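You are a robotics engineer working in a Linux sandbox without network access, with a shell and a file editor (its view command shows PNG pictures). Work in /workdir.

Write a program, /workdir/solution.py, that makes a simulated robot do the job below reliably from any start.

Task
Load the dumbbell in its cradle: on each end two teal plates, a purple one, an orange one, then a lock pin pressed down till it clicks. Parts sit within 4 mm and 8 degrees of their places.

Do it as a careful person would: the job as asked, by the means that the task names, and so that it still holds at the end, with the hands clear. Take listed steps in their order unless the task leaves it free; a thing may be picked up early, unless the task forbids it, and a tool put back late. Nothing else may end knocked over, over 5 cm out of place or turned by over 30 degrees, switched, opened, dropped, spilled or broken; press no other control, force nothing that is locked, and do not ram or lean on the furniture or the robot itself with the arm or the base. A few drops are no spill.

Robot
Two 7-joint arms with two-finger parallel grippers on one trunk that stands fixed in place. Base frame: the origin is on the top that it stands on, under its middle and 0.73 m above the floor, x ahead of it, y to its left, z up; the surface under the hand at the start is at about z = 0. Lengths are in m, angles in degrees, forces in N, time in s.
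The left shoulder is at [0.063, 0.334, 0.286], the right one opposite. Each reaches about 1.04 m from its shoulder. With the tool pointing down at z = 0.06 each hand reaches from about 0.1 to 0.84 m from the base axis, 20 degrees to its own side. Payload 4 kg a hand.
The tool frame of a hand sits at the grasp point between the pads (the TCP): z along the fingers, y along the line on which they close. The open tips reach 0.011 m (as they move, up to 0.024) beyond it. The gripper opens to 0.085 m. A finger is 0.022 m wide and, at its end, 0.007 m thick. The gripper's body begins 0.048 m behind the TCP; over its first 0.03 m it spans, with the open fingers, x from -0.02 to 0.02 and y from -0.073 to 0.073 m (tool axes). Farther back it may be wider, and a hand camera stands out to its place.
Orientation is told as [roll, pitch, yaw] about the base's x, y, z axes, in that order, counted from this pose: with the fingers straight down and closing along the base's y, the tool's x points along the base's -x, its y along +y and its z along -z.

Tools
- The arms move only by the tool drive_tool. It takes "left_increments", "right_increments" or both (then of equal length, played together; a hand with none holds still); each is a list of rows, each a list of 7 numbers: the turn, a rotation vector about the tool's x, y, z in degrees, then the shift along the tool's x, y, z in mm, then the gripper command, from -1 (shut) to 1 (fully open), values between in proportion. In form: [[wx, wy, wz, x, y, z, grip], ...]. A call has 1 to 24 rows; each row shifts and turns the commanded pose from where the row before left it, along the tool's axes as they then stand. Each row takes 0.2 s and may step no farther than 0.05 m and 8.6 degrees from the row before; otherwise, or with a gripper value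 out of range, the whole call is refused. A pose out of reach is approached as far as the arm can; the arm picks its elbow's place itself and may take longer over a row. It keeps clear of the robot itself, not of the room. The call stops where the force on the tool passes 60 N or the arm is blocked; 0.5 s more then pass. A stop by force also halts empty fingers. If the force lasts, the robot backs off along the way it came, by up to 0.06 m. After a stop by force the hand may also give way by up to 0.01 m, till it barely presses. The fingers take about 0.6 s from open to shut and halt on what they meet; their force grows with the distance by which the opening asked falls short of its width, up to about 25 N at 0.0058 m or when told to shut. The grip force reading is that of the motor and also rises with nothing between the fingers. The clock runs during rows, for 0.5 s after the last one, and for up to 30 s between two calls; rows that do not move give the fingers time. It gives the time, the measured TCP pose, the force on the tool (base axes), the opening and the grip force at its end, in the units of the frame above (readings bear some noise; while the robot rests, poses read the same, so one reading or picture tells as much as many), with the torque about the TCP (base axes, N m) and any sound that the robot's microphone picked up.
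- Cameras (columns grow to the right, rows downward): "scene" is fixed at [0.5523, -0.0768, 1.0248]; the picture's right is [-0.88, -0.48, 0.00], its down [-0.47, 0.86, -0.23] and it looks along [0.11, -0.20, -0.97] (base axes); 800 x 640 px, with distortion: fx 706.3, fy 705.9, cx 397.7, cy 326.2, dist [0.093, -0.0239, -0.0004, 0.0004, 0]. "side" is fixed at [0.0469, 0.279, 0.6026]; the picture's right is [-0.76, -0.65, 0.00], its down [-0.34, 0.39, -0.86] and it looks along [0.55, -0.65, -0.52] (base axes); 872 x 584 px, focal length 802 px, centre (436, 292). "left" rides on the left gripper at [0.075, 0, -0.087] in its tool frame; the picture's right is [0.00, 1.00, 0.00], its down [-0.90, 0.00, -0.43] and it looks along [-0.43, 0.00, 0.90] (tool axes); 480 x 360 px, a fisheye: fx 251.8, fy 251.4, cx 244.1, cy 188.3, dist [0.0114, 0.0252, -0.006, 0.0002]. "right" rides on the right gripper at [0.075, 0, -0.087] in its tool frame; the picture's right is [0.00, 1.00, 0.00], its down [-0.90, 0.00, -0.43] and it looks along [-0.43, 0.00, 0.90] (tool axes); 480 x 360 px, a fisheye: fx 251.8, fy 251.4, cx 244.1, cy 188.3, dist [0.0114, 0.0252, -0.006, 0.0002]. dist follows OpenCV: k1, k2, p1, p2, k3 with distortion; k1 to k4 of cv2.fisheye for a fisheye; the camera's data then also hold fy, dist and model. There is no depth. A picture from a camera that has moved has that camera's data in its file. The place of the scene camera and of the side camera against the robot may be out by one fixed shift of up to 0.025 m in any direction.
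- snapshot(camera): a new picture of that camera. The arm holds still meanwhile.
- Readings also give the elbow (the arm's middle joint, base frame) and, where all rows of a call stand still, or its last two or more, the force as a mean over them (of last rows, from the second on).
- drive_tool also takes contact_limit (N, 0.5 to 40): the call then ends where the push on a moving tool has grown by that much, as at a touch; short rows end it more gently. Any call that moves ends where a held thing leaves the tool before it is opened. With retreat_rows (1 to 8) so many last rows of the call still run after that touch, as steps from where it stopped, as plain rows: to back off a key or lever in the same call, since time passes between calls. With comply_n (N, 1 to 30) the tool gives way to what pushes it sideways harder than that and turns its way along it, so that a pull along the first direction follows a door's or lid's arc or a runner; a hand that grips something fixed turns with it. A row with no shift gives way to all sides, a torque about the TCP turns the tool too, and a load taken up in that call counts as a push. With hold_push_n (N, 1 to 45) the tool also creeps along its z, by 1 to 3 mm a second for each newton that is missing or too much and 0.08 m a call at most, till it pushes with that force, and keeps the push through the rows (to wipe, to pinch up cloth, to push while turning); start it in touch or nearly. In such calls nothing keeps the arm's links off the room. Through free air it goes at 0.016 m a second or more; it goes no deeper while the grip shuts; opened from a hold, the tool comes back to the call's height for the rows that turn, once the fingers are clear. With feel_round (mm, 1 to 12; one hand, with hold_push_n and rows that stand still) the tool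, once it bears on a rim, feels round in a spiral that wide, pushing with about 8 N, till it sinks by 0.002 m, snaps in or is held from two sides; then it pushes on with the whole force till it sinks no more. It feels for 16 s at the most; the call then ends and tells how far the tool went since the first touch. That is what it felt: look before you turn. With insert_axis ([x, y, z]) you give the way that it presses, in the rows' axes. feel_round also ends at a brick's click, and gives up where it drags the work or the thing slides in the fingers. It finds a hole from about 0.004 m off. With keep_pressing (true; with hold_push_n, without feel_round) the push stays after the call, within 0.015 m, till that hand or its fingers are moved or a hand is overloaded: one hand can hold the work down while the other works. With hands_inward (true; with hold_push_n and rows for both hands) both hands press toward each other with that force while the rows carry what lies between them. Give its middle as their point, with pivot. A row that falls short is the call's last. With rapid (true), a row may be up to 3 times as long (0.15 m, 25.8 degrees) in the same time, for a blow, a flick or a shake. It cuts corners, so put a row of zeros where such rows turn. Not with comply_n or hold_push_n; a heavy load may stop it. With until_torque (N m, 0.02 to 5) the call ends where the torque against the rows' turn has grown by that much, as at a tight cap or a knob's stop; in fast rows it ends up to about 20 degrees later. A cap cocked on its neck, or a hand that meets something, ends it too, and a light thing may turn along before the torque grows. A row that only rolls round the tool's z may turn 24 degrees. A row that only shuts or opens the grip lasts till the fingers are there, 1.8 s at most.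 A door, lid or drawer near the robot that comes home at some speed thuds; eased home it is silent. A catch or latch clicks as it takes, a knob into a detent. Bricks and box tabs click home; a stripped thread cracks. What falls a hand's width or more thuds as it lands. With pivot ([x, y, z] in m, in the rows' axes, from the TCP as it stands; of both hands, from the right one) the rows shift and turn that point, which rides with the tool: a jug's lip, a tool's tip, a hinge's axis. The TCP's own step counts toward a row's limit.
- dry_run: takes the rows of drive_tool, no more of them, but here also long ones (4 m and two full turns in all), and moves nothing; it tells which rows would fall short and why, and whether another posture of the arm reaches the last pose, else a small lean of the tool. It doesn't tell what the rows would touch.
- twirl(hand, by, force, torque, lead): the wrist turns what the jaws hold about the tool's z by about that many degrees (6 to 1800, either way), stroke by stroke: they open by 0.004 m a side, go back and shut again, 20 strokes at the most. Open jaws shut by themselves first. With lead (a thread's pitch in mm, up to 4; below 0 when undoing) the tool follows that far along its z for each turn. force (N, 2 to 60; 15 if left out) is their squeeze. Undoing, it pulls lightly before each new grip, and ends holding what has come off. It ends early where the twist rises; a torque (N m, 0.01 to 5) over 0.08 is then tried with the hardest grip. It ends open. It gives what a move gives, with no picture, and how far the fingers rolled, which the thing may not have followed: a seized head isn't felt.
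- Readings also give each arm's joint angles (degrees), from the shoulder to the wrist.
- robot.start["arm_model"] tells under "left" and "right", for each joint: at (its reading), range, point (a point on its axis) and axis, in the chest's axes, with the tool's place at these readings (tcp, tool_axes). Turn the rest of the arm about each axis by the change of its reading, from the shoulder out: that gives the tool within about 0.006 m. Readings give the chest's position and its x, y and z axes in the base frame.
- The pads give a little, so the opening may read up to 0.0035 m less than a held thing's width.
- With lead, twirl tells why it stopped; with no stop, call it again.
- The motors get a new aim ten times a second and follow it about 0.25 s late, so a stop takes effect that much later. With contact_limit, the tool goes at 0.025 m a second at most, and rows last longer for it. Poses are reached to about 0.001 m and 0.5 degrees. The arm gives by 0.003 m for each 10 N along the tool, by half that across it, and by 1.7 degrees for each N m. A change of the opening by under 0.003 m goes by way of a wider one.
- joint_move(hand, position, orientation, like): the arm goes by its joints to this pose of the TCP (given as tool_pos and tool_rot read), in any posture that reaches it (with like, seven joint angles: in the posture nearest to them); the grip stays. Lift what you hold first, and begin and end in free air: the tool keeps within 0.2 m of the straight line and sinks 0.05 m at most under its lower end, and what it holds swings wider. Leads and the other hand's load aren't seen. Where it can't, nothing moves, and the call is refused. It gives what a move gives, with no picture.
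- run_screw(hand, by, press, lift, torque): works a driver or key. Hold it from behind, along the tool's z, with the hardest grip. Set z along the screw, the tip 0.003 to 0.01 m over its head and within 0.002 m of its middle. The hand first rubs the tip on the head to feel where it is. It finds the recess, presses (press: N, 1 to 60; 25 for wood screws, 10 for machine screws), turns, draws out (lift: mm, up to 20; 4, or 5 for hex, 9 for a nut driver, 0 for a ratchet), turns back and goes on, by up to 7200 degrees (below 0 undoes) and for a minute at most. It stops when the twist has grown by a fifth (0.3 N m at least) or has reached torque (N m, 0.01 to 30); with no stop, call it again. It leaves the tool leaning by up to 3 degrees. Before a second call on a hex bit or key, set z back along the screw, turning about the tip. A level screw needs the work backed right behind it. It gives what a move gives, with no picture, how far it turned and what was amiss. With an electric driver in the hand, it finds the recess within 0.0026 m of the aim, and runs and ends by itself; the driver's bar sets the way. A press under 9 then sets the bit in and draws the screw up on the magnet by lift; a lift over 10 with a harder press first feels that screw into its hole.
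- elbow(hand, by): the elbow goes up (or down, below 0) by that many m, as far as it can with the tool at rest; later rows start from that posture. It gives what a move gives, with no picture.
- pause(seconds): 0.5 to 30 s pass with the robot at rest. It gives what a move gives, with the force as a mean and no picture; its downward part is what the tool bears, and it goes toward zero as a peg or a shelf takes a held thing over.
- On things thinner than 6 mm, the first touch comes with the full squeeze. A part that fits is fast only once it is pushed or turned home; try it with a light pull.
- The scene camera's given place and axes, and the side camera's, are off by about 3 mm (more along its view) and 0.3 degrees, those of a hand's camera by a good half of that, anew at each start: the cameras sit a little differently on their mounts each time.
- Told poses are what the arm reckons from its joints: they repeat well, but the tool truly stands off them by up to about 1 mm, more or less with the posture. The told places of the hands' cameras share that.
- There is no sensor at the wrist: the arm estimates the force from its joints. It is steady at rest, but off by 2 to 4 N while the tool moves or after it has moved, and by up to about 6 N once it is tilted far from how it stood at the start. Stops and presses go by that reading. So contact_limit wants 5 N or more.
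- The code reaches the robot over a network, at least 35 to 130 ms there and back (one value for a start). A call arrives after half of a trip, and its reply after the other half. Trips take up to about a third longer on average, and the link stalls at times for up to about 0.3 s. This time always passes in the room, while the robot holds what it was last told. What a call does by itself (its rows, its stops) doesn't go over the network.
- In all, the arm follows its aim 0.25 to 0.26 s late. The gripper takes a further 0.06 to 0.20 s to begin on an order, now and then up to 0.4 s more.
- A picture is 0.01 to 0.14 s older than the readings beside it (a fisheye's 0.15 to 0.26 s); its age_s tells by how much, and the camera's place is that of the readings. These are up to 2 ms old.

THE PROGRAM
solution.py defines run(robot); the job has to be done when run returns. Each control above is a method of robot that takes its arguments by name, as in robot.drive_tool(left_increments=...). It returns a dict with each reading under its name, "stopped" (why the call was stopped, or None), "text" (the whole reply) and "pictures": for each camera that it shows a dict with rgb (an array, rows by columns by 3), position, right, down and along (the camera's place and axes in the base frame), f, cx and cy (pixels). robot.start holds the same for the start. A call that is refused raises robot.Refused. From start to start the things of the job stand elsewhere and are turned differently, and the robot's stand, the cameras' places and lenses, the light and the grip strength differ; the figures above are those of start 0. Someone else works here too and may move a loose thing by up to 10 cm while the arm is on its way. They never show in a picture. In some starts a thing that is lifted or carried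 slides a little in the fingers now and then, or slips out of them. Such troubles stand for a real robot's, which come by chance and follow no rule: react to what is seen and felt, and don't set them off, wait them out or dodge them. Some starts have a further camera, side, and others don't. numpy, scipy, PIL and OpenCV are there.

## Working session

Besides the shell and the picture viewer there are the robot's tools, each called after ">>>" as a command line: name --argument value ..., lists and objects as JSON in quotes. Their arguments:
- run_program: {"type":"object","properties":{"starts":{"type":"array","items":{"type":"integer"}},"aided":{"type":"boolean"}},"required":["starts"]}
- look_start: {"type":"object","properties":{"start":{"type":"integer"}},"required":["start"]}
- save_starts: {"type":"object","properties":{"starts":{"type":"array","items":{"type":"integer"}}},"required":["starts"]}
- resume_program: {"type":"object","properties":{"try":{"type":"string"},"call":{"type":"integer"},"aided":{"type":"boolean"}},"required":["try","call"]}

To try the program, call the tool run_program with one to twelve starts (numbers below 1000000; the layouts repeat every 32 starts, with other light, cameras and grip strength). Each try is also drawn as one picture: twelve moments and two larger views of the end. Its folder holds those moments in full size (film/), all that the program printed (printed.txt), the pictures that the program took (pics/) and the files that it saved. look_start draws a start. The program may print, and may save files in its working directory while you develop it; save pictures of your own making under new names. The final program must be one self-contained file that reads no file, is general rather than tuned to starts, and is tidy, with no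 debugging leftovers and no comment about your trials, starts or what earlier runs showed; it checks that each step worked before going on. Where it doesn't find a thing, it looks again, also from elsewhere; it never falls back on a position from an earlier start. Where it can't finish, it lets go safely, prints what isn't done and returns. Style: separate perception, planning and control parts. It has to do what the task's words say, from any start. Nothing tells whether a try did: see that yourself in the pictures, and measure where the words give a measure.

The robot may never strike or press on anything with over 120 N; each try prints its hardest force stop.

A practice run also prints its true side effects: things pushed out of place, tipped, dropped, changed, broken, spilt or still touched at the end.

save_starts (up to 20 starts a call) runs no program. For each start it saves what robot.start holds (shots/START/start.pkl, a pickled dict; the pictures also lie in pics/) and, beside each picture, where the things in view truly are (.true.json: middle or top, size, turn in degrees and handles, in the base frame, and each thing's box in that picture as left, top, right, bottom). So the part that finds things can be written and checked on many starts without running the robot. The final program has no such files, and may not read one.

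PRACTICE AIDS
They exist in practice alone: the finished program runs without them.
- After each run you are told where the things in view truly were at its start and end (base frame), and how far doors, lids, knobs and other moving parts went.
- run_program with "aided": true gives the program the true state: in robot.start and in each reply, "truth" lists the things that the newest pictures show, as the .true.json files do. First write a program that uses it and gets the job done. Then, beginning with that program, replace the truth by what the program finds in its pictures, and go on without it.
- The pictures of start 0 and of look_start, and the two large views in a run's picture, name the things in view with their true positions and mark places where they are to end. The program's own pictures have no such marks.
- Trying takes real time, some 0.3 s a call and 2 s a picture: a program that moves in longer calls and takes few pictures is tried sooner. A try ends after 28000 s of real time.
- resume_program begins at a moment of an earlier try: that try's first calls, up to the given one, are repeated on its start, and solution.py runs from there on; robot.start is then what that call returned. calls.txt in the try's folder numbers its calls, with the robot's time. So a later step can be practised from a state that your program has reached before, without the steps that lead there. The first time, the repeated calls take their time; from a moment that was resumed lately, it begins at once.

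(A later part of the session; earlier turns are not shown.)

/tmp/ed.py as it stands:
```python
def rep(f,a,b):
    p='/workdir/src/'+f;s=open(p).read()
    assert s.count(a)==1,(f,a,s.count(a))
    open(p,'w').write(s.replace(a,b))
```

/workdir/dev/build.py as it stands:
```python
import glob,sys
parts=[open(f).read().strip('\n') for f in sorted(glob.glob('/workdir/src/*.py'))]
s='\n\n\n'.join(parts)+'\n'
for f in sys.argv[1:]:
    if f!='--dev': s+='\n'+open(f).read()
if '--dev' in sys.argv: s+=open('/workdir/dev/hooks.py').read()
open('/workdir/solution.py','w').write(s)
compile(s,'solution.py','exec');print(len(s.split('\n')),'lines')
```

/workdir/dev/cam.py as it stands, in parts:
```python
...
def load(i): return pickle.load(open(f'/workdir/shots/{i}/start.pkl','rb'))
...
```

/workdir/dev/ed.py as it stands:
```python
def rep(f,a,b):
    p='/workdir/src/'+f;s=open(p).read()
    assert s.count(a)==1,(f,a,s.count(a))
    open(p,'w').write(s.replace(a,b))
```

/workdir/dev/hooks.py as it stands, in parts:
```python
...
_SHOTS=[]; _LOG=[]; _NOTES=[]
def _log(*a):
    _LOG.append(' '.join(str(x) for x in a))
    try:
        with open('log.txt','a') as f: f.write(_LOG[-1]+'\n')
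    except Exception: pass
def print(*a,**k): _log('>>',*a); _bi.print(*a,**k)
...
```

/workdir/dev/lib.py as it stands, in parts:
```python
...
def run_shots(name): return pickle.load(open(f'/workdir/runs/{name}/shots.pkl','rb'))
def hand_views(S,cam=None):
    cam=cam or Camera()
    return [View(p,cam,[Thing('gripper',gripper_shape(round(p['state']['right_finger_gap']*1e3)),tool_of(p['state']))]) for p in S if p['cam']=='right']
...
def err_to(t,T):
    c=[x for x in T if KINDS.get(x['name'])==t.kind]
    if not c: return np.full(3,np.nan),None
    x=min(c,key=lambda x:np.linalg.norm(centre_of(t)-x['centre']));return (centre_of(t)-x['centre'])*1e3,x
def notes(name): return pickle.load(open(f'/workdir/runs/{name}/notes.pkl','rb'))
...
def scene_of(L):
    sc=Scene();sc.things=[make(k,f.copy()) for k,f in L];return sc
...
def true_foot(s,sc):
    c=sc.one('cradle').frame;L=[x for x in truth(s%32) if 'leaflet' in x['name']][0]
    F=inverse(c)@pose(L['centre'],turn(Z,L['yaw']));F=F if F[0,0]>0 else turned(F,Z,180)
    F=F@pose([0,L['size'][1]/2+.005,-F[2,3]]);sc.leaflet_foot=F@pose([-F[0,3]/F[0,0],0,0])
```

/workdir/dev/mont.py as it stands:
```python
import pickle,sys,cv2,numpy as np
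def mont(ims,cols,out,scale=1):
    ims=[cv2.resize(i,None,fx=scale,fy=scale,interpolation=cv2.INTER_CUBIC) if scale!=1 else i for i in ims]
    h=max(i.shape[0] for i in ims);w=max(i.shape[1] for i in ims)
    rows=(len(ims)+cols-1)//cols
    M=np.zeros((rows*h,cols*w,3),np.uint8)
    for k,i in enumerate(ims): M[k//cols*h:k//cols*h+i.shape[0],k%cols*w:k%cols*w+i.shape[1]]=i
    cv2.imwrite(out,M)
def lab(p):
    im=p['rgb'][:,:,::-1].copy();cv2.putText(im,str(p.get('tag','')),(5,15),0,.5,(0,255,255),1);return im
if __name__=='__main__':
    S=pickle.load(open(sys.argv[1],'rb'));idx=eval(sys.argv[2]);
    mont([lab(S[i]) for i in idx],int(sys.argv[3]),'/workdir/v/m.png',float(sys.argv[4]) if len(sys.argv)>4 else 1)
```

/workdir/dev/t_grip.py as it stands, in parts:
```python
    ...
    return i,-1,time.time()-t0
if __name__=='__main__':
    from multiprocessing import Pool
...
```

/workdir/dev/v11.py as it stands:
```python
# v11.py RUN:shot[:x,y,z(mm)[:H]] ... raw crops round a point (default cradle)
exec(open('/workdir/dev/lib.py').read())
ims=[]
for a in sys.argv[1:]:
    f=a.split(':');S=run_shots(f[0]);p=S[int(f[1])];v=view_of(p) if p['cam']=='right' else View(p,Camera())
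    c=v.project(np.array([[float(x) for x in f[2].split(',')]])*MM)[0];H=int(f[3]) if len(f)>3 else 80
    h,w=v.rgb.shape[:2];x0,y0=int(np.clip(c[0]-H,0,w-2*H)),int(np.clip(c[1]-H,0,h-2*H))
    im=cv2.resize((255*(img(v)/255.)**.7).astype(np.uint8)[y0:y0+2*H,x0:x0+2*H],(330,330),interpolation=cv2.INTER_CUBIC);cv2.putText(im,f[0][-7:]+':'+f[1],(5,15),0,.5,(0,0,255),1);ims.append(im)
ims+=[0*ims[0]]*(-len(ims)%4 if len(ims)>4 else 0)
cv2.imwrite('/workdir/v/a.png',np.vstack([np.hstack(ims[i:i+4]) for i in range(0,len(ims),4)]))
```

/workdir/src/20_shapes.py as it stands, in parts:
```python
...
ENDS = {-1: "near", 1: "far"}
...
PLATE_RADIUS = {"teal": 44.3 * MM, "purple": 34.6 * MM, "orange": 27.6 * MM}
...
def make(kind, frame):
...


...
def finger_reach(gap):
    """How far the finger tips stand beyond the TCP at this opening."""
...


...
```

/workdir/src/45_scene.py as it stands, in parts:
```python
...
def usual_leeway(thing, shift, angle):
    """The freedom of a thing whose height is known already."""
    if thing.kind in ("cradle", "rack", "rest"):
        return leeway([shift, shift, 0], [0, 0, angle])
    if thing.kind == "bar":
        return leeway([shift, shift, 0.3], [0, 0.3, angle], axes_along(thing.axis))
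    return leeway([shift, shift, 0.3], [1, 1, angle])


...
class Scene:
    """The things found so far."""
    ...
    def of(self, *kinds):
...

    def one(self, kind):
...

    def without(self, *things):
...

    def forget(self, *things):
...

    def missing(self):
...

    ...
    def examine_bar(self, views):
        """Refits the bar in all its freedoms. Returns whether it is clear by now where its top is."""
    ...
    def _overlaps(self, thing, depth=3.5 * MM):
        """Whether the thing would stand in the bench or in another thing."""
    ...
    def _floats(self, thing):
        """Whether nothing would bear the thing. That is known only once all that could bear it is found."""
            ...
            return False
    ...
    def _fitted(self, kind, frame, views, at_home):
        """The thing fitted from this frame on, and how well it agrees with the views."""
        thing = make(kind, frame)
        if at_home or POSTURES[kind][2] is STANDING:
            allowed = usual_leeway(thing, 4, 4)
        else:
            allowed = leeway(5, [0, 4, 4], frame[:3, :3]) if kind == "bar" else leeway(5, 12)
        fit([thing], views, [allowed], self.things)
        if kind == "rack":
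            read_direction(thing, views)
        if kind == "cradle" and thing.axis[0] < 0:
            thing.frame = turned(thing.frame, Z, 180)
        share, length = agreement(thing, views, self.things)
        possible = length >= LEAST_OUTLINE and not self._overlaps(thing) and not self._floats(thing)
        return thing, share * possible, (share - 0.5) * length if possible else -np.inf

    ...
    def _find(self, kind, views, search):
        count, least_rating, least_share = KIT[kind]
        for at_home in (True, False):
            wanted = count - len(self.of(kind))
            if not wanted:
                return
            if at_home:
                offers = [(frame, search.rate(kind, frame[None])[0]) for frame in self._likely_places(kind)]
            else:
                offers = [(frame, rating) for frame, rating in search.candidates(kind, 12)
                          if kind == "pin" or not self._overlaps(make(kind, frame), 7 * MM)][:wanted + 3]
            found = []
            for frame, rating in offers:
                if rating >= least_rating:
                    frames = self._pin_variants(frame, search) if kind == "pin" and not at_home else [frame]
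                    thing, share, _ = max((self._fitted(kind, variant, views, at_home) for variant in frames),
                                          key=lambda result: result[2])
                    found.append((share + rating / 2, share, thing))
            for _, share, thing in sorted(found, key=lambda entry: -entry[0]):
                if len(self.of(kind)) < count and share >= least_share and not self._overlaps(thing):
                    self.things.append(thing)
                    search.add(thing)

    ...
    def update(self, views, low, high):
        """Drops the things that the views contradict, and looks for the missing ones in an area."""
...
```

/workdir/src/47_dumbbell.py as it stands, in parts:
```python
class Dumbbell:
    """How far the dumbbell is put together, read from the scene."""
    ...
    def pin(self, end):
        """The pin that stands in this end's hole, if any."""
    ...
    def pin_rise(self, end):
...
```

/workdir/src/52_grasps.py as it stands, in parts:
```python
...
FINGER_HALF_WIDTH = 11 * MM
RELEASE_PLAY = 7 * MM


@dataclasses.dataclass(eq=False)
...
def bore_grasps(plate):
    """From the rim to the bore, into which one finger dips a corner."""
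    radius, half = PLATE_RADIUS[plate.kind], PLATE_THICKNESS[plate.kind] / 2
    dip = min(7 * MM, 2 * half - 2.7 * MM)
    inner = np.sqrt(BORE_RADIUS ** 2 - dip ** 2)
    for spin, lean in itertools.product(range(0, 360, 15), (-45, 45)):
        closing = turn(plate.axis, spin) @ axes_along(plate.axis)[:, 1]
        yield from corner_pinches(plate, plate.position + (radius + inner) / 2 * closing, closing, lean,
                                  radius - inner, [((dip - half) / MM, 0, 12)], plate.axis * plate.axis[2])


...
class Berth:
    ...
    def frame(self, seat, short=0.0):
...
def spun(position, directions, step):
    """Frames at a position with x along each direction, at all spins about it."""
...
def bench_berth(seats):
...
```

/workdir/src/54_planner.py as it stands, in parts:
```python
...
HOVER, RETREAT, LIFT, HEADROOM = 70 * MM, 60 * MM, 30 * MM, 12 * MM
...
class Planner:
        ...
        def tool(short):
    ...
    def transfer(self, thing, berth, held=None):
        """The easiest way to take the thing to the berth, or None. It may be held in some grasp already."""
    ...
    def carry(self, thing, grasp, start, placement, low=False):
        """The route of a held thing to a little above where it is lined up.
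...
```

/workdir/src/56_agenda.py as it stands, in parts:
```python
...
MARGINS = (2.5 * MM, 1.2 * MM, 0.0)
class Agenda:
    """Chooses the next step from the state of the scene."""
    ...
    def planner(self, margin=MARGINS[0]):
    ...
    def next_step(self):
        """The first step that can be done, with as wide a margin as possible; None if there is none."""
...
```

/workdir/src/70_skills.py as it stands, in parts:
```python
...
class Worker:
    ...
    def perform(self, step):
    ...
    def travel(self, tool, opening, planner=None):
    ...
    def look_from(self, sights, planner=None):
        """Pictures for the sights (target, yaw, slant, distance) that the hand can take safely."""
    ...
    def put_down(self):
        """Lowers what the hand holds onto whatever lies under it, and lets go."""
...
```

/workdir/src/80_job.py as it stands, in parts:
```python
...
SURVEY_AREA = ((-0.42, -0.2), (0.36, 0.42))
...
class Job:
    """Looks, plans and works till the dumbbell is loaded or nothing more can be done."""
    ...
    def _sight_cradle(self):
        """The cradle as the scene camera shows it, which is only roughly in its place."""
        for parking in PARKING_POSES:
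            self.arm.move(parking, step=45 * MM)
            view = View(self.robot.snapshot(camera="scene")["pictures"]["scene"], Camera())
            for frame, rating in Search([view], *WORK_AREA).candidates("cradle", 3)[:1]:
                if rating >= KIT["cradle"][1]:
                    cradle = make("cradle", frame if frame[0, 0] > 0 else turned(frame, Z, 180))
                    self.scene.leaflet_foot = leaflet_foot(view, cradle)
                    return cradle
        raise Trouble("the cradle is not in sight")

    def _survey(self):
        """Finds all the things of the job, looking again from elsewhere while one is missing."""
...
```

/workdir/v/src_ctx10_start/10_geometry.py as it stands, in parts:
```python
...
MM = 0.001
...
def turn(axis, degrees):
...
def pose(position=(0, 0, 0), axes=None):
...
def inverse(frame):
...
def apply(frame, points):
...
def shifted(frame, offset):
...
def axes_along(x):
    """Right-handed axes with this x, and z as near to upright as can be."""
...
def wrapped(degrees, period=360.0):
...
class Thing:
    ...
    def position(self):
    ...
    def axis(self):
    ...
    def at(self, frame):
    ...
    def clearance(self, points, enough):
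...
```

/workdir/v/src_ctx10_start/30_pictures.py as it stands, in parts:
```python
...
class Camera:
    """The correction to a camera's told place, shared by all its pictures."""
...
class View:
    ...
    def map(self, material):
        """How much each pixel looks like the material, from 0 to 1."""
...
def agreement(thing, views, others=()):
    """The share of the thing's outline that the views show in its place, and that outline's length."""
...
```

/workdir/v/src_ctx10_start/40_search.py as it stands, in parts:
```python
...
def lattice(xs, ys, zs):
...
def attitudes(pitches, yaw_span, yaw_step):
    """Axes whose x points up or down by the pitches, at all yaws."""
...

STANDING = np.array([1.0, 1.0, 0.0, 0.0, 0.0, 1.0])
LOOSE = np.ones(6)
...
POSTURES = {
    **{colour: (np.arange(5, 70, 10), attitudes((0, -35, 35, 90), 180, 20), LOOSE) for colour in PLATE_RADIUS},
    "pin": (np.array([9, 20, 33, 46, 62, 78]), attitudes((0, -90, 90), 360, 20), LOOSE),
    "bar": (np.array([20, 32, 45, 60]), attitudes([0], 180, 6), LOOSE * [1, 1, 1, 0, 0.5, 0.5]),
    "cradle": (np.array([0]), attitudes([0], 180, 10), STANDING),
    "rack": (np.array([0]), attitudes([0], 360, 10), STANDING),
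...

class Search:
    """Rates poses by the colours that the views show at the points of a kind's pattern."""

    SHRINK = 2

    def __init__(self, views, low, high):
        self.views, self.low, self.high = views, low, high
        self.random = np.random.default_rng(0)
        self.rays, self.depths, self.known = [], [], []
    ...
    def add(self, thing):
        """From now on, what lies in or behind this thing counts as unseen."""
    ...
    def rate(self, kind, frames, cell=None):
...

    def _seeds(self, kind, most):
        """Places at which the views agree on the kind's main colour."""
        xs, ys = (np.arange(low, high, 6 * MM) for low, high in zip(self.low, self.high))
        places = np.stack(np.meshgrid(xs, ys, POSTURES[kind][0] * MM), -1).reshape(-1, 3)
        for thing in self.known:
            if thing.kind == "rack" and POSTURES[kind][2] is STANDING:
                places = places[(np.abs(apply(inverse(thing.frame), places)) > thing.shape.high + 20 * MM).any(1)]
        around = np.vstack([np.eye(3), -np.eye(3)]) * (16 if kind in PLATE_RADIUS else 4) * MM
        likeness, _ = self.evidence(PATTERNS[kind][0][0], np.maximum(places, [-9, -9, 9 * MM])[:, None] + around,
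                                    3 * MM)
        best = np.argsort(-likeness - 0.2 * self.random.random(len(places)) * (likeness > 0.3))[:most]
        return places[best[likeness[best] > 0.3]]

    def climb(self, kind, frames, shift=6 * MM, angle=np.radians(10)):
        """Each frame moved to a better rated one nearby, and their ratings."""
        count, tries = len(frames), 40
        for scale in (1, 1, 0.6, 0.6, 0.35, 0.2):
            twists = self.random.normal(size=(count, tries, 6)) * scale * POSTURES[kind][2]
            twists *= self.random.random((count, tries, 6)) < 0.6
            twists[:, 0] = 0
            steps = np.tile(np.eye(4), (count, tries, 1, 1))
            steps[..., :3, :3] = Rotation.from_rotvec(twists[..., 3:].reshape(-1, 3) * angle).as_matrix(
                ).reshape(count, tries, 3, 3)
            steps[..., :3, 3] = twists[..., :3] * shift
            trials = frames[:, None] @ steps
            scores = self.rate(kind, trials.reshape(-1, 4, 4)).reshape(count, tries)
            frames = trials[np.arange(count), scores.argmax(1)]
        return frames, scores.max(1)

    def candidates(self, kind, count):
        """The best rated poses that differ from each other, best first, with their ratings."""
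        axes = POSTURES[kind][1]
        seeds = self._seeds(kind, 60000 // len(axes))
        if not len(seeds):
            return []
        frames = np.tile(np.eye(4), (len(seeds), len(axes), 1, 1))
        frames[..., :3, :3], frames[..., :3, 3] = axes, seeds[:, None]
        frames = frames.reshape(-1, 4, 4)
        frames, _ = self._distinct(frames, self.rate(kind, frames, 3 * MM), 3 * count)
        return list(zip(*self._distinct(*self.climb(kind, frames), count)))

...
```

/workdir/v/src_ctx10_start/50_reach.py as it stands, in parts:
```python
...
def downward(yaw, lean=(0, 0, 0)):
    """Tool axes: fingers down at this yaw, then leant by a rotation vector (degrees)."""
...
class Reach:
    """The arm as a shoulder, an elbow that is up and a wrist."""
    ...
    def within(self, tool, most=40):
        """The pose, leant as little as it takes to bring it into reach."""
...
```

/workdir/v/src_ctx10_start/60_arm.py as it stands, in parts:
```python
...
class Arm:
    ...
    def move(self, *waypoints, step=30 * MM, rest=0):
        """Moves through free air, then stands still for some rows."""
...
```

```bash
cd /workdir; export OMP_NUM_THREADS=1 OPENBLAS_NUM_THREADS=1; cat > dev/t_low.py <<'E'
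# t_low.py RUN... : heights of low routes for the steps of a run
exec(open('/workdir/dev/lib.py').read())
import time
for run in sys.argv[1:]:
    s=int(run.split('start')[1]);out=[]
    for n in notes(run):
        if n[0]!='step': continue
        sc=scene_of(n[2]);true_foot(s,sc);ag=Agenda(Reach(load(s%32),'right'),sc);D=Dumbbell(sc);sc.clicked=[D.pin(e) for e in ENDS if D.pin(e) and D.pin_rise(e)<.002]
        st=ag.next_step()
        if not isinstance(st,Transfer): continue
        t,g,p=st;a=ag.reach.within(shifted(t.frame@g.stance,LIFT*Z));t.frame=a@inverse(g.hold);txt=t.kind[:3]
        for low in (False,True):
            t0=time.time();r=ag.planner().carry(t,g,a,p,low)
            if r is None: txt+=' NONE';continue
            zs=[apply(x@inverse(g.hold),t.shape.skin)[:,2].min() for x in r];L=sum(np.linalg.norm(x[:3,3]-y[:3,3]) for x,y in zip(r,r[1:]))
            txt+=' %.0f/%.0f'%(np.median(zs)*1e3,max(zs)*1e3)+('(%.0fcm %.1fs)'%(L*100,time.time()-t0) if low else '')
        out.append(txt)
    print(run,' | '.join(out),flush=True)
E
(python3 dev/t_low.py 017_start24 017_start26 > /tmp/l1.txt 2>&1 &) ; python3 dev/t_low.py 017_start25 017_start27; sleep 15; cat /tmp/l1.txt
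```

```text
017_start25 pin 42/42 39/42(11cm 0.0s) | bar 94/94 75/79(17cm 1.0s) | tea 40/40 43/43(22cm 0.3s) | tea 55/55 43/43(23cm 0.3s) | tea 83/85 43/45(32cm 0.7s) | pin 58/58 47/58(20cm 0.0s) | tea 83/85 35/40(28cm 0.3s) | pur 40/40 38/40(21cm 0.0s) | pur 40/40 38/40(22cm 0.0s) | ora 44/49 39/43(34cm 0.3s) | ora 44/44 42/43(22cm 0.0s) | pin 34/37 34/37(7cm 0.0s) | pin 64/71 43/58(42cm 0.2s) | pin 119/119 58/89(37cm 0.6s) | pin 119/119 58/89(45cm 0.6s) | pin 119/119 58/89(43cm 0.6s)
017_start27 pin 88/88 50/58(31cm 0.3s) | bar 94/94 74/79(14cm 0.5s) | tea 85/85 32/40(23cm 0.3s) | tea 85/85 67/67(27cm 0.8s) | tea 97/100 44/48(32cm 1.3s) | tea 70/70 35/40(29cm 0.3s) | pur 55/55 37/40(21cm 0.1s) | pur 55/55 37/40(22cm 0.0s) | ora 46/53 39/43(29cm 0.3s) | ora 43/43 42/43(23cm 0.0s) | pin 89/89 75/89(19cm 0.6s) | pin 119/119 61/89(44cm 0.8s)
017_start24 pin 88/88 70/70(38cm 0.9s) | bar 94/94 75/79(15cm 0.8s) | tea 55/56 43/43(22cm 0.3s) | tea 55/55 43/43(23cm 0.4s) | tea 96/100 44/48(28cm 0.5s) | tea 69/70 35/39(27cm 0.3s) | pur 53/55 45/47(23cm 0.2s) | pur 55/55 36/40(22cm 0.1s) | ora 59/64 40/43(29cm 0.1s) | ora 44/44 40/43(23cm 0.1s) | pin 89/89 61/89(32cm 0.3s) | pin 119/119 66/89(40cm 0.7s) | pin 119/119 66/89(40cm 0.7s)
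017_start26 bar 94/94 74/79(15cm 0.7s) | tea 55/55 43/43(23cm 0.3s) | tea 70/70 59/59(29cm 0.7s) | tea 98/100 43/45(33cm 0.4s) | tea 85/85 83/83(28cm 0.9s) | pur 54/55 37/40(29cm 0.2s) | pur 70/70 38/40(22cm 0.1s) | ora 59/61 40/43(34cm 0.2s) | ora 43/43 42/43(20cm 0.0s) | pin 104/104 60/89(22cm 0.3s) | pin 89/89 68/89(14cm 0.6s)
```

```bash
cd /workdir; export OMP_NUM_THREADS=1 OPENBLAS_NUM_THREADS=1; cat > dev/t_find.py <<'E'
# t_find.py RUN k [kind] : replays the k-th survey from the scene before it
exec(open('/workdir/dev/lib.py').read())
import time
def replay(run,k,drop=None):
    S=run_shots(run);N=notes(run);I=[i for i,n in enumerate(N) if n[0]=='survey'];i=I[k];n=N[i]
    j=max([j for j in range(i) if N[j][1]<n[1]],default=None);sc=scene_of(N[j][2]) if j is not None else Scene()
    if drop: sc.forget(*sc.of(drop))
    cam=Camera()
    if j is not None: cam.correction=n[3].copy()
    V=hand_views(S[n[1]-n[4]:n[1]],cam);c=scene_of(n[2]).one('cradle')
    return sc,V,[c.position[:2]+x for x in SURVEY_AREA],{ (x['name'],tuple(np.round(x['centre'],3))):x for p in S[n[1]-n[4]:n[1]] for x in p['truth'] or []}.values()
if __name__=='__main__':
  for k in sys.argv[2].split(','):
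    sc,V,area,T=replay(sys.argv[1],int(k),sys.argv[3] if len(sys.argv)>3 else None);old=list(sc.things);t0=time.time();sc.update(V,*area)
    print(k,'missing',sc.missing(),'%.0fs'%(time.time()-t0),[(t.kind,(t.position*1e3).round().tolist(),t.axis.round(2).tolist(),err_to(t,T)[0].round(1).tolist()) for t in sc.things if t not in old])
E
python3 dev/t_find.py 018_start50 1,2,3,4 bar; cat > /tmp/a.py <<'E'
import sys; sys.argv=['x']
exec(open('/workdir/dev/t_find.py').read().split("if __name__")[0])
for k in (1,2,3):
    sc,V,area,T=replay('018_start50',k,'bar');se=Search(V,*area)
    for t in sc.things: se.add(t)
    F=np.array([pose([.474,-.417,.052],turn(Z,4)@turn(Y,p)) for p in range(-30,1,5)]);print(se.rate('bar',F).round(2))
    print([((f[:3,3]*1e3).round().tolist(),f[:3,0].round(2).tolist(),round(r,2)) for f,r in se.candidates('bar',4)])
    t,sh,_=sc._fitted('bar',F[2],V,False);print(t.position.round(4),t.axis.round(2),sh,agreement(t,V,sc.things),sc._overlaps(t))
E
python3 /tmp/a.py
```

```text
1 missing [] 5s [('bar', [341.0, -406.0, 21.0], [1.0, 0.04, 0.01], [0.3, -0.6, 0.4])]
2 missing ['bar'] 6s []
3 missing ['bar'] 5s []
4 missing ['bar'] 6s []
[0.35 0.31 0.34 0.25 0.18 0.08 0.06]
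[([334.0, -407.0, 21.0], [1.0, 0.05, 0.01], np.float64(1.06)), ([285.0, -613.0, 64.0], [1.0, 0.01, -0.09], np.float64(0.95)), ([468.0, -435.0, 12.0], [0.1, 0.98, -0.15], np.float64(0.93)), ([310.0, -611.0, 61.0], [0.5, 0.87, -0.0], np.float64(0.9))]
[ 0.4758 -0.4145  0.051 ] [0.93 0.05 0.37] 0.16243450221684808 (np.float64(0.16243450221684808), np.float64(496.2)) False
[0.68 0.82 0.85 0.77 0.68 0.56 0.47]
[([473.0, -431.0, 47.0], [-0.96, 0.28, -0.04], np.float64(0.91)), ([465.0, -389.0, 10.0], [-0.42, 0.91, 0.02], np.float64(0.88)), ([467.0, -388.0, 32.0], [-0.82, 0.51, -0.27], np.float64(0.87)), ([535.0, -384.0, 13.0], [0.4, 0.91, 0.09], np.float64(0.86))]
[ 0.474  -0.4168  0.0534] [0.93 0.07 0.36] 0.5325762104004783 (np.float64(0.5325762104004783), np.float64(334.5999999999999)) False
[0.65 0.71 0.71 0.61 0.53 0.5  0.41]
[([509.0, -437.0, 13.0], [-0.08, 0.99, -0.14], np.float64(0.86)), ([596.0, -438.0, 12.0], [-0.32, 0.95, 0.07], np.float64(0.83)), ([454.0, -610.0, 48.0], [0.87, 0.44, -0.24], np.float64(0.81)), ([311.0, -618.0, 61.0], [0.31, 0.95, -0.02], np.float64(0.79))]
[ 0.4739 -0.4172  0.053 ] [0.93 0.07 0.36] 0.5757121439280359 (np.float64(0.5757121439280359), np.float64(533.6000000000001)) False
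```

```bash
cd /workdir; export OMP_NUM_THREADS=1 OPENBLAS_NUM_THREADS=1; cat > /tmp/a.py <<'E'
import sys; sys.argv=['x']
exec(open('/workdir/dev/t_find.py').read().split("if __name__")[0])
for name,P in (('mix',(np.array([20,32,45,60]),attitudes([0,-20,20],180,6))),('pitched',(np.array([35,50,65]),attitudes([-20,20],180,6)))):
  POSTURES['bar']=(*P,POSTURES['bar'][2])
  for k in (2,3,4,5,6):
    sc,V,area,T=replay('018_start50',k,'bar');se=Search(V,*area)
    for t in sc.things: se.add(t)
    C=se.candidates('bar',12)
    ok=[(i,round(float(r),2),round(np.linalg.norm(f[:3,3]-[.474,-.417,.052])*1e3),sc._floats(make('bar',f))) for i,(f,r) in enumerate(C) if not sc._overlaps(make('bar',f),7*MM)]
    sc._find('bar',V,se)
    print(name,k,ok,[(t.position*1e3).round().tolist() for t in sc.of('bar')])
E
python3 /tmp/a.py
```

```text
mix 2 [(1, 0.93, 11, False), (4, 0.9, 15, False)] [[474.0, -417.0, 54.0]]
mix 3 [(0, 0.88, 196, False), (1, 0.88, 276, True), (6, 0.83, 268, False)] []
mix 4 [(0, 0.98, 283, True), (2, 0.97, 9, False), (6, 0.88, 249, True)] [[474.0, -417.0, 53.0]]
mix 5 [(1, 0.95, 12, False), (5, 0.9, 14, False), (10, 0.84, 79, False)] [[474.0, -417.0, 54.0]]
mix 6 [(0, 0.93, 10, False)] [[473.0, -417.0, 53.0]]
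pitched 2 [(1, 0.93, 10, False), (4, 0.84, 18, False), (6, 0.83, 80, False), (8, 0.82, 24, False), (10, 0.79, 37, False), (11, 0.78, 86, False)] [[474.0, -417.0, 54.0]]
pitched 3 [(0, 0.88, 200, False), (2, 0.84, 266, False), (4, 0.83, 257, False), (5, 0.83, 10, False), (6, 0.8, 274, True)] [[474.0, -417.0, 53.0]]
pitched 4 [(0, 1.0, 268, True), (1, 0.96, 8, False), (2, 0.89, 254, True), (7, 0.82, 232, True), (8, 0.82, 281, False), (9, 0.81, 243, True)] [[474.0, -417.0, 53.0]]
pitched 5 [(0, 0.95, 9, False), (4, 0.86, 13, False), (7, 0.83, 27, False), (9, 0.82, 38, False)] [[474.0, -417.0, 54.0]]
pitched 6 [(0, 0.95, 10, False), (9, 0.78, 140, False), (10, 0.73, 25, False), (11, 0.72, 154, False)] [[473.0, -417.0, 53.0]]
```

```bash
cd /workdir; export OMP_NUM_THREADS=1 OPENBLAS_NUM_THREADS=1; sed -i 's/attitudes(\[0\], 180, 6), LOOSE/attitudes((0, -20, 20), 180, 6), LOOSE/' src/40_search.py; cat > /tmp/a.py <<'E'
import sys; sys.argv=['x']
exec(open('/workdir/dev/t_find.py').read().split("if __name__")[0])
def one(run):
    N=notes(run);I=[n for n in N if n[0]=='survey']
    if not I: return ''
    n=I[0];S=run_shots(run);sc=scene_of(n[2]);old=sc.of('bar');sc.forget(*sc.of('bar','rest','pin'));cam=Camera();cam.correction=n[3].copy()
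    V=hand_views(S[n[1]-n[4]:n[1]],cam);c=sc.one('cradle');se=Search(V,*[c.position[:2]+x for x in SURVEY_AREA])
    for t in sc.things: se.add(t)
    sc._find('bar',V,se)
    return '%s:%s'%(run[-7:],'%.1f'%(np.linalg.norm(sc.one('bar').position-old[0].position)*1e3) if sc.of('bar') and old else (len(sc.of('bar')),len(old)))
from multiprocessing import Pool
with Pool(2) as P: print(*P.map(one,[r.split('/')[-1] for r in sorted(glob.glob('/workdir/runs/01[3478]_*'))],1))
sc,V,area,T=replay('018_start50',2,'bar');sc.update(V,*area);true_foot(50,sc);ag=Agenda(Reach(load(18),'right'),sc);t0=time.time();st=ag.next_step()
print(st and (type(st).__name__,st[0].kind,st[2].berth.host.kind if isinstance(st,Transfer) else ''),time.time()-t0, Dumbbell(sc).roll)
E
python3 /tmp/a.py
```

```text
_start1:0.0 start12:0.0 _start2:0.0 _start3:0.1 _start4:0.2 _start5:(0, 1) _start6:0.0 _start7:0.0 _start9:0.0 start10:6.7 start13:0.0 start14:0.0 start15:0.2 start16:(0, 1) start17:(0, 1) start19:0.0 start22:(0, 1) start23:0.7 _start3:0.3 _start5:(0, 1) _start8:0.0 start17:(0, 1) start18:0.0 start21:0.0 start24:(0, 1) start25:0.0 start26:3.5 start27:0.1 start28:0.0 start29:(0, 1) _start3:0.0 start31:0.0 _start8:(0, 1)  start40:0.0 start41:1.5 start46:0.1 start49:159.6 start50:0.0 start51:0.0 start53:0.1 start57:0.0 start61:0.7 start62:2.2 start63:0.0Traceback (most recent call last):
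  File "/tmp/a.py", line 13, in <module>
    sc,V,area,T=replay('018_start50',2,'bar');sc.update(V,*area);true_foot(50,sc);ag=Agenda(Reach(load(18),'right'),sc);t0=time.time();st=ag.next_step()
                                                                                                                                          ~~~~~~~~~~~~^^
  File "/workdir/src/56_agenda.py", line 25, in next_step
    step = next(filter(None, self._steps([self.planner(margin) for margin in MARGINS])), None)
  File "/workdir/src/56_agenda.py", line 32, in _steps
    dumbbell = Dumbbell(self.scene)
  File "/workdir/src/47_dumbbell.py", line 5, in __init__
    self.scene, self.cradle, self.bar = scene, scene.one("cradle"), scene.one("bar")
                                                                    ~~~~~~~~~^^^^^^^
  File "/workdir/src/45_scene.py", line 124, in one
    return self.of(kind)[0]
           ~~~~~~~~~~~~~^^^
IndexError: list index out of range
```

```bash
cd /workdir; export OMP_NUM_THREADS=1 OPENBLAS_NUM_THREADS=1; cat > dev/t_bar.py <<'E'
# bar search on the first surveys of old runs + the pitched one
import sys
exec(open('/workdir/dev/t_find.py').read().split("if __name__")[0])
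if len(sys.argv)>1: exec(sys.argv[1])
def one(a):
    run,k=a;N=notes(run);I=[n for n in N if n[0]=='survey']
    if not I: return ''
    n=I[k];S=run_shots(run);sc=scene_of(n[2]);sc.forget(*sc.of('bar',*(() if k else ('rest','pin'))));cam=Camera();cam.correction=n[3].copy()
    V=hand_views(S[n[1]-n[4]:n[1]],cam);c=sc.one('cradle');se=Search(V,*[c.position[:2]+x for x in SURVEY_AREA])
    T=[x for p in S[n[1]-n[4]:n[1]] for x in p['truth'] or []]
    for t in sc.things: se.add(t)
    t0=time.time();sc._find('bar',V,se);e=np.linalg.norm(err_to(sc.one('bar'),T)[0]) if sc.of('bar') else 999
    return ('%s/%d:%.0f'%(run[-7:],k,e) if e>2.5 else '.'),time.time()-t0
from multiprocessing import Pool
J=[(r.split('/')[-1],0) for r in sorted(glob.glob('/workdir/runs/01[3478]_*')) if '018_start32' not in r]+[('018_start50',k) for k in range(2,9)]
with Pool(2) as P: R=P.map(one,J,1)
print(*[r[0] for r in R],'%.1fs'%np.mean([r[1] for r in R]))
E
python3 dev/t_bar.py "POSTURES['bar']=(POSTURES['bar'][0],attitudes([0],180,6),POSTURES['bar'][2])"; grep -n "class Thing" -A42 src/10_geometry.py | head -60; grep -n "class Shape" -A32 src/10_geometry.py
```

```text
. . . . . . . . . start10/0:7 . . . . . . . . . . . . . . start24/0:3 start25/0:3 . start27/0:4 . . . . . start40/0:3 start41/0:5 . . . . . . . start62/0:5 . start50/2:999 start50/3:999 start50/4:999 start50/5:999 . start50/7:999 start50/8:999 2.3s
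206:class Thing:
207-    """A shape at a pose in the base frame."""
208-
209-    def __init__(self, kind, shape, frame):
210-        self.kind, self.shape, self.frame = kind, shape, frame
211-
212-    @property
213-    def position(self):
214-        return self.frame[:3, 3]
215-
216-    @property
217-    def axis(self):
218-        return self.frame[:3, 0]
219-
220-    def at(self, frame):
221-        return Thing(self.kind, self.shape, frame)
222-
223-    @property
224-    def skin(self):
225-        return apply(self.frame, self.shape.skin)
226-
227-    @property
228-    def bounds(self):
229-        """The lowest and the highest corner of a box round it, along the base's axes."""
230-        middle = apply(self.frame, (self.shape.low + self.shape.high) / 2)
231-        half = np.abs(self.frame[:3, :3]) @ (self.shape.high - self.shape.low) / 2
232-        return middle - half, middle + half
233-
234-    def distances(self, points, enough):
235-        """The distances (negative inside) of those points that may be nearer than `enough`."""
236-        local = apply(inverse(self.frame), points)
237-        local = local[((local > self.shape.low - enough) & (local < self.shape.high + enough)).all(1)]
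238-        if not len(local):
239-            return np.empty(0)
240-        nearest = np.min([solid.distance(local) for solid in self.shape.solids], axis=0)
241-        return np.maximum(nearest, self.shape.bore - np.hypot(local[:, 1], local[:, 2]))
242-
243-    def clearance(self, points, enough):
244-        return self.distances(points, enough).min(initial=enough)
245-
246-    def cast(self, eye, rays):
247-        """For each ray, how far it runs to this thing and the material that it meets."""
248-        origin, local = apply(inverse(self.frame), eye), rays @ self.frame[:3, :3]
193:class Shape:
194-    """Solids and the spots on them, in a frame of their own. A bore of some radius may run along x."""
195-
196-    def __init__(self, solids, spots=(), spacing=4 * MM, bore=-np.inf):
197-        self.solids, self.spots, self.spacing, self.bore = solids, spots, spacing, bore
198-        corners = np.vstack([solid.corners for solid in solids])
199-        self.low, self.high = corners.min(0), corners.max(0)
200-
201-    @functools.cached_property
202-    def skin(self):
203-        return np.vstack([solid.skin(self.spacing) for solid in self.solids])
204-
205-
206-class Thing:
207-    """A shape at a pose in the base frame."""
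208-
209-    def __init__(self, kind, shape, frame):
210-        self.kind, self.shape, self.frame = kind, shape, frame
211-
212-    @property
213-    def position(self):
214-        return self.frame[:3, 3]
215-
216-    @property
217-    def axis(self):
218-        return self.frame[:3, 0]
219-
220-    def at(self, frame):
221-        return Thing(self.kind, self.shape, frame)
222-
223-    @property
224-    def skin(self):
225-        return apply(self.frame, self.shape.skin)
```

```bash
cd /workdir; export OMP_NUM_THREADS=1 OPENBLAS_NUM_THREADS=1; grep -n "POSTURES\|STANDING" -r src | grep -v "^src/40_search.py:5[0-9]" | cut -c1-140; python3 - <<'E'
exec(open('/workdir/dev/ed.py').read())
s=open('/workdir/src/40_search.py').read()
a=s.index('STANDING = np.array');b=s.index('class Search')
s=s[:a]+'''FURNITURE = ("cradle", "rack", "rest")
# Which of its six freedoms a kind has, if not all.
FREEDOMS = {"bar": (1, 1, 1, 0, 0.5, 0.5), **dict.fromkeys(FURNITURE, (1, 1, 0, 0, 0, 1))}

# For each kind: sets of heights (mm) and attitudes to try, the likeliest set first.
POSTURES = {
    **dict.fromkeys(PLATE_RADIUS, [(range(5, 70, 10), attitudes((0, -35, 35, 90), 180, 20))]),
    "pin": [((9, 20, 33, 46, 62, 78), attitudes((0, -90, 90), 360, 20))],
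    "bar": [((20, 32, 45, 60), attitudes([0], 180, 6)), ((35, 50, 65), attitudes((-20, 20), 180, 6))],
    "cradle": [([0], attitudes([0], 180, 10))],
    "rack": [([0], attitudes([0], 360, 10))],
    "rest": [([0], attitudes([0], 180, 10))],
}


'''+s[b:]
open('/workdir/src/40_search.py','w').write(s)
rep('40_search.py','def _seeds(self, kind, most):','def _seeds(self, kind, heights, most):')
rep('40_search.py','POSTURES[kind][0] * MM), -1)','np.array(heights) * MM), -1)')
rep('40_search.py','and POSTURES[kind][2] is STANDING:','and kind in FURNITURE:')
rep('40_search.py','* scale * POSTURES[kind][2]','* scale * FREEDOMS.get(kind, 1)')
rep('40_search.py','''    def candidates(self, kind, count):
        """The best rated poses that differ from each other, best first, with their ratings."""
        axes = POSTURES[kind][1]
        seeds = self._seeds(kind, 60000 // len(axes))''','''    def candidates(self, kind, postures, count):
        """The best rated poses that differ from each other, best first, with their ratings."""
        heights, axes = postures
        seeds = self._seeds(kind, heights, 60000 // len(axes))''')
rep('45_scene.py','''    if thing.kind in ("cradle", "rack", "rest"):''','''    if thing.kind in FURNITURE:''')
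rep('45_scene.py','if at_home or POSTURES[kind][2] is STANDING:','if at_home or kind in FURNITURE:')
rep('45_scene.py','''        for at_home in (True, False):
            wanted = count - len(self.of(kind))
''','''        for postures in (None, *POSTURES[kind]):
            wanted, at_home = count - len(self.of(kind)), postures is None
''')
rep('45_scene.py','search.candidates(kind, 12)','search.candidates(kind, postures, 12)')
rep('80_job.py','.candidates("cradle", 3)[:1]','.candidates("cradle", *POSTURES["cradle"], 3)[:1]')
E
python3 dev/t_bar.py; cat > /tmp/a.py <<'E'
import sys; sys.argv=['x']
exec(open('/workdir/dev/t_find.py').read().split("if __name__")[0])
sc,V,area,T=replay('018_start50',3,'bar');sc.update(V,*area);print(sc.missing(),sc.examine_bar(V),Dumbbell(sc).roll);true_foot(50,sc);ag=Agenda(Reach(load(18),'right'),sc);t0=time.time();st=ag.next_step()
print(st and (type(st).__name__,st[0].kind,st[2].berth.host.kind if isinstance(st,Transfer) else ''),time.time()-t0, Dumbbell(sc).roll)
sc.forget(*sc.of('pin'));st=ag.next_step()
print(st and (type(st).__name__,st[0].kind,st[2].berth.host.kind if isinstance(st,Transfer) else ''),time.time()-t0, Dumbbell(sc).roll)
E
python3 /tmp/a.py
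```

```text
src/45_scene.py:224:        if at_home or POSTURES[kind][2] is STANDING:
src/40_search.py:60:    "rest": (np.array([0]), attitudes([0], 180, 10), STANDING),
src/40_search.py:124:        places = np.stack(np.meshgrid(xs, ys, POSTURES[kind][0] * MM), -1).reshape(-1, 3)
src/40_search.py:126:            if thing.kind == "rack" and POSTURES[kind][2] is STANDING:
src/40_search.py:138:            twists = self.random.normal(size=(count, tries, 6)) * scale * POSTURES[kind][2]
src/40_search.py:152:        axes = POSTURES[kind][1]
. . . . . . . . . start10/0:7 . . . . . . . . . . . . . . start24/0:3 start25/0:3 . start27/0:4 . . . . . start40/0:3 start41/0:5 . . . . . . . start62/0:5 . . . . start50/5:3 . . . 2.8s
[] True 36.11559144472365
('Transfer', 'bar', 'cradle') 0.2928745746612549 36.11559144472365
('Transfer', 'bar', 'cradle') 0.40366315841674805 36.11559144472365
```

```bash
cd /workdir; export OMP_NUM_THREADS=1 OPENBLAS_NUM_THREADS=1; python3 - <<'E'
exec(open('/workdir/dev/ed.py').read())
rep('52_grasps.py','dip = min(7 * MM, 2 * half - 2.7 * MM)','dip = BORE_DIP')
rep('52_grasps.py','RELEASE_PLAY = 7 * MM\n','RELEASE_PLAY = 7 * MM\nBORE_DIP = 4 * MM                       # deeper in a bore, the slanted edges of a pad wedge the plate off it\n')
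E
cat > dev/x_flat.py <<'E'
# ---- experiment: bore pinch on a flat teal plate ----
def _locate(job,plate,where):
    job.worker.look_from([(where*[1,1,0],200,10,0.27)]) or job.worker.look_from([(where*[1,1,0],270,10,0.3)])
    T=[x for x in _SHOTS[-1]['truth'] if x['name']=='large weight plate' and x['centre'][2]<.05]
    x=min(T,key=lambda x:np.linalg.norm(x['centre']-where));flat=abs(wrapped(x['tilt'],180))<5
    if flat: plate.frame=pose(x['centre'],axes_along(Z))
    else:
        job.scene.forget(plate);job._survey();plate=min(job.scene.of('teal'),key=lambda p:np.linalg.norm(p.position-x['centre']))
    return plate,flat
def _work_x(self):
    global BORE_DIP
    self._survey();w,ag,sc,arm=self.worker,self.agenda,self.scene,self.arm;c=sc.one('cradle');R=PLATE_RADIUS['teal']
    plate=max((p for p in sc.of('teal') if p.position[0]<c.position[0]),key=lambda p:p.position[0])
    spots=apply(c.frame,lattice(range(-270,-219,10),range(0,101,10),[44.3]))
    def room(s):
        f=plate.at(pose(s*[1,1,0]+[.05,0,.006],axes_along(Z)));return min(min(o.clearance(f.skin,.06),o.clearance(s[None],.1)-.044) for o in sc.without(plate))
    spot=max(spots,key=room);_log('SPOT',_mm(spot),room(spot));berth=bench_berth(spun(spot,[X,-X],15))
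    def plan(): return next(filter(None,(ag.planner(m).transfer(plate,berth) for m in MARGINS)),None)
    k=int(np.random.default_rng().integers(4));flat=False;t0=self.arm.reply['time_s']
    for trial in range(8):
        if self.arm.reply['time_s']-t0>430: break
        if not flat:
            if np.linalg.norm(plate.position-spot)>.012 or abs(plate.axis[0])<.95: w.perform(plan())
            a=pose(plate.position*[1,1,0]+[-.03,0,.075+finger_reach(0)],downward(180))
            w.travel(shifted(a,.03*Z),0);arm.move(a);arm.move(shifted(a,.032*X),step=4*MM,rest=4);arm.move(shifted(arm.aim,.05*Z))
            plate.frame=pose(plate.position*[1,1,0]+[.05,0,.006],axes_along(Z))
            plate,flat=_locate(self,plate,plate.position)
            if not flat: _log('TRIAL not flat');continue
        BORE_DIP=(3,4,5,6)[(k+trial)%4]*MM;step=plan()
        if step is None: _log('TRIAL noplan');break
        try:
            w.perform(step);_log('TRIAL dip',round(BORE_DIP*1e3),'ok');flat=False
        except Trouble as t:
            _log('TRIAL dip',round(BORE_DIP*1e3),'FAIL z',round(arm.tool[2,3]*1e3),t)
            w.put_down();plate,flat=_locate(self,plate,plate.position)
    self.agenda.setbacks=99
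Job._work=_work_x
MOST_SETBACKS=1
E
python3 dev/build.py --dev dev/x_flat.py; cat > /tmp/a.py <<'E'
exec(open('/workdir/dev/lib.py').read())
R_=pickle.load(open('/workdir/v/truth_scenes.pkl','rb'))
for s in range(32):
    sc=Scene();sc.things=[make(k,f) for k,f in R_[s][0]];true_foot(s,sc);ag=Agenda(Reach(load(s),'right'),sc);c=sc.one('cradle')
    plate=max((p for p in sc.of('teal') if p.position[0]<c.position[0]),key=lambda p:p.position[0])
    spots=apply(c.frame,lattice(range(-270,-219,10),range(0,101,10),[44.3]))
    def room(s):
        f=plate.at(pose(s*[1,1,0]+[.05,0,.006],axes_along(Z)));return min(min(o.clearance(f.skin,.06),o.clearance(s[None],.1)-.044) for o in sc.without(plate))
    spot=max(spots,key=room);berth=bench_berth(spun(spot,[X,-X],15));a=bool(ag.planner().transfer(plate,berth));r=room(spot)
    plate.frame=pose(spot*[1,1,0]+[.05,0,.006],axes_along(Z));b=ag.planner().transfer(plate,berth)
    print(s,(spot*1e3).round()[:2],round(r*1e3),a,bool(b),end=' | ')
E
python3 /tmp/a.py
```

```text
2620 lines
0 [ 270. -415.] 55 False True | 1 [ 270. -465.] 55 True True | 2 [ 270. -456.] 55 True True | 3 [ 270. -415.] 55 True True | 4 [ 271. -415.] 55 True True | 5 [ 269. -416.] 55 True True | 6 [ 270. -485.] 55 True True | 7 [ 290. -415.] 29 True True | 8 [ 370. -345.] 55 True True | 9 [ 270. -465.] 53 True True | 10 [ 271. -414.] 55 True True | 11 [ 320. -424.] 55 True True | 12 [ 270. -416.] 55 True True | 13 [ 270. -395.] 55 True True | 14 [ 271. -314.] 12 True True | 15 [ 271. -335.] 56 True True | 16 [ 271. -405.] 55 True True | 17 [ 252. -413.] 55 True True | 18 [ 271. -418.] 49 True True | 19 [ 270. -345.] 55 True True | 20 [ 270. -505.] 55 True True | 21 [ 270. -465.] 55 True True | 22 [ 270. -405.] 55 True True | 23 [ 270. -455.] 55 True True | 24 [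 270. -415.] 55 True True | 25 [ 270. -414.] 55 True True | 26 [ 270. -414.] 55 True True | 27 [ 269. -515.] 55 True True | 28 [ 329. -467.] 44 True True | 29 [ 269. -405.] 55 True True | 30 [ 270. -395.] 55 True True | 31 [ 371. -515.] 55 True True | 
```

```bash
cd /workdir; export OMP_NUM_THREADS=1 OPENBLAS_NUM_THREADS=1; (nohup python3 dev/t_plan.py > /tmp/plan.txt 2>&1 &)
```

```text
(no output)
```

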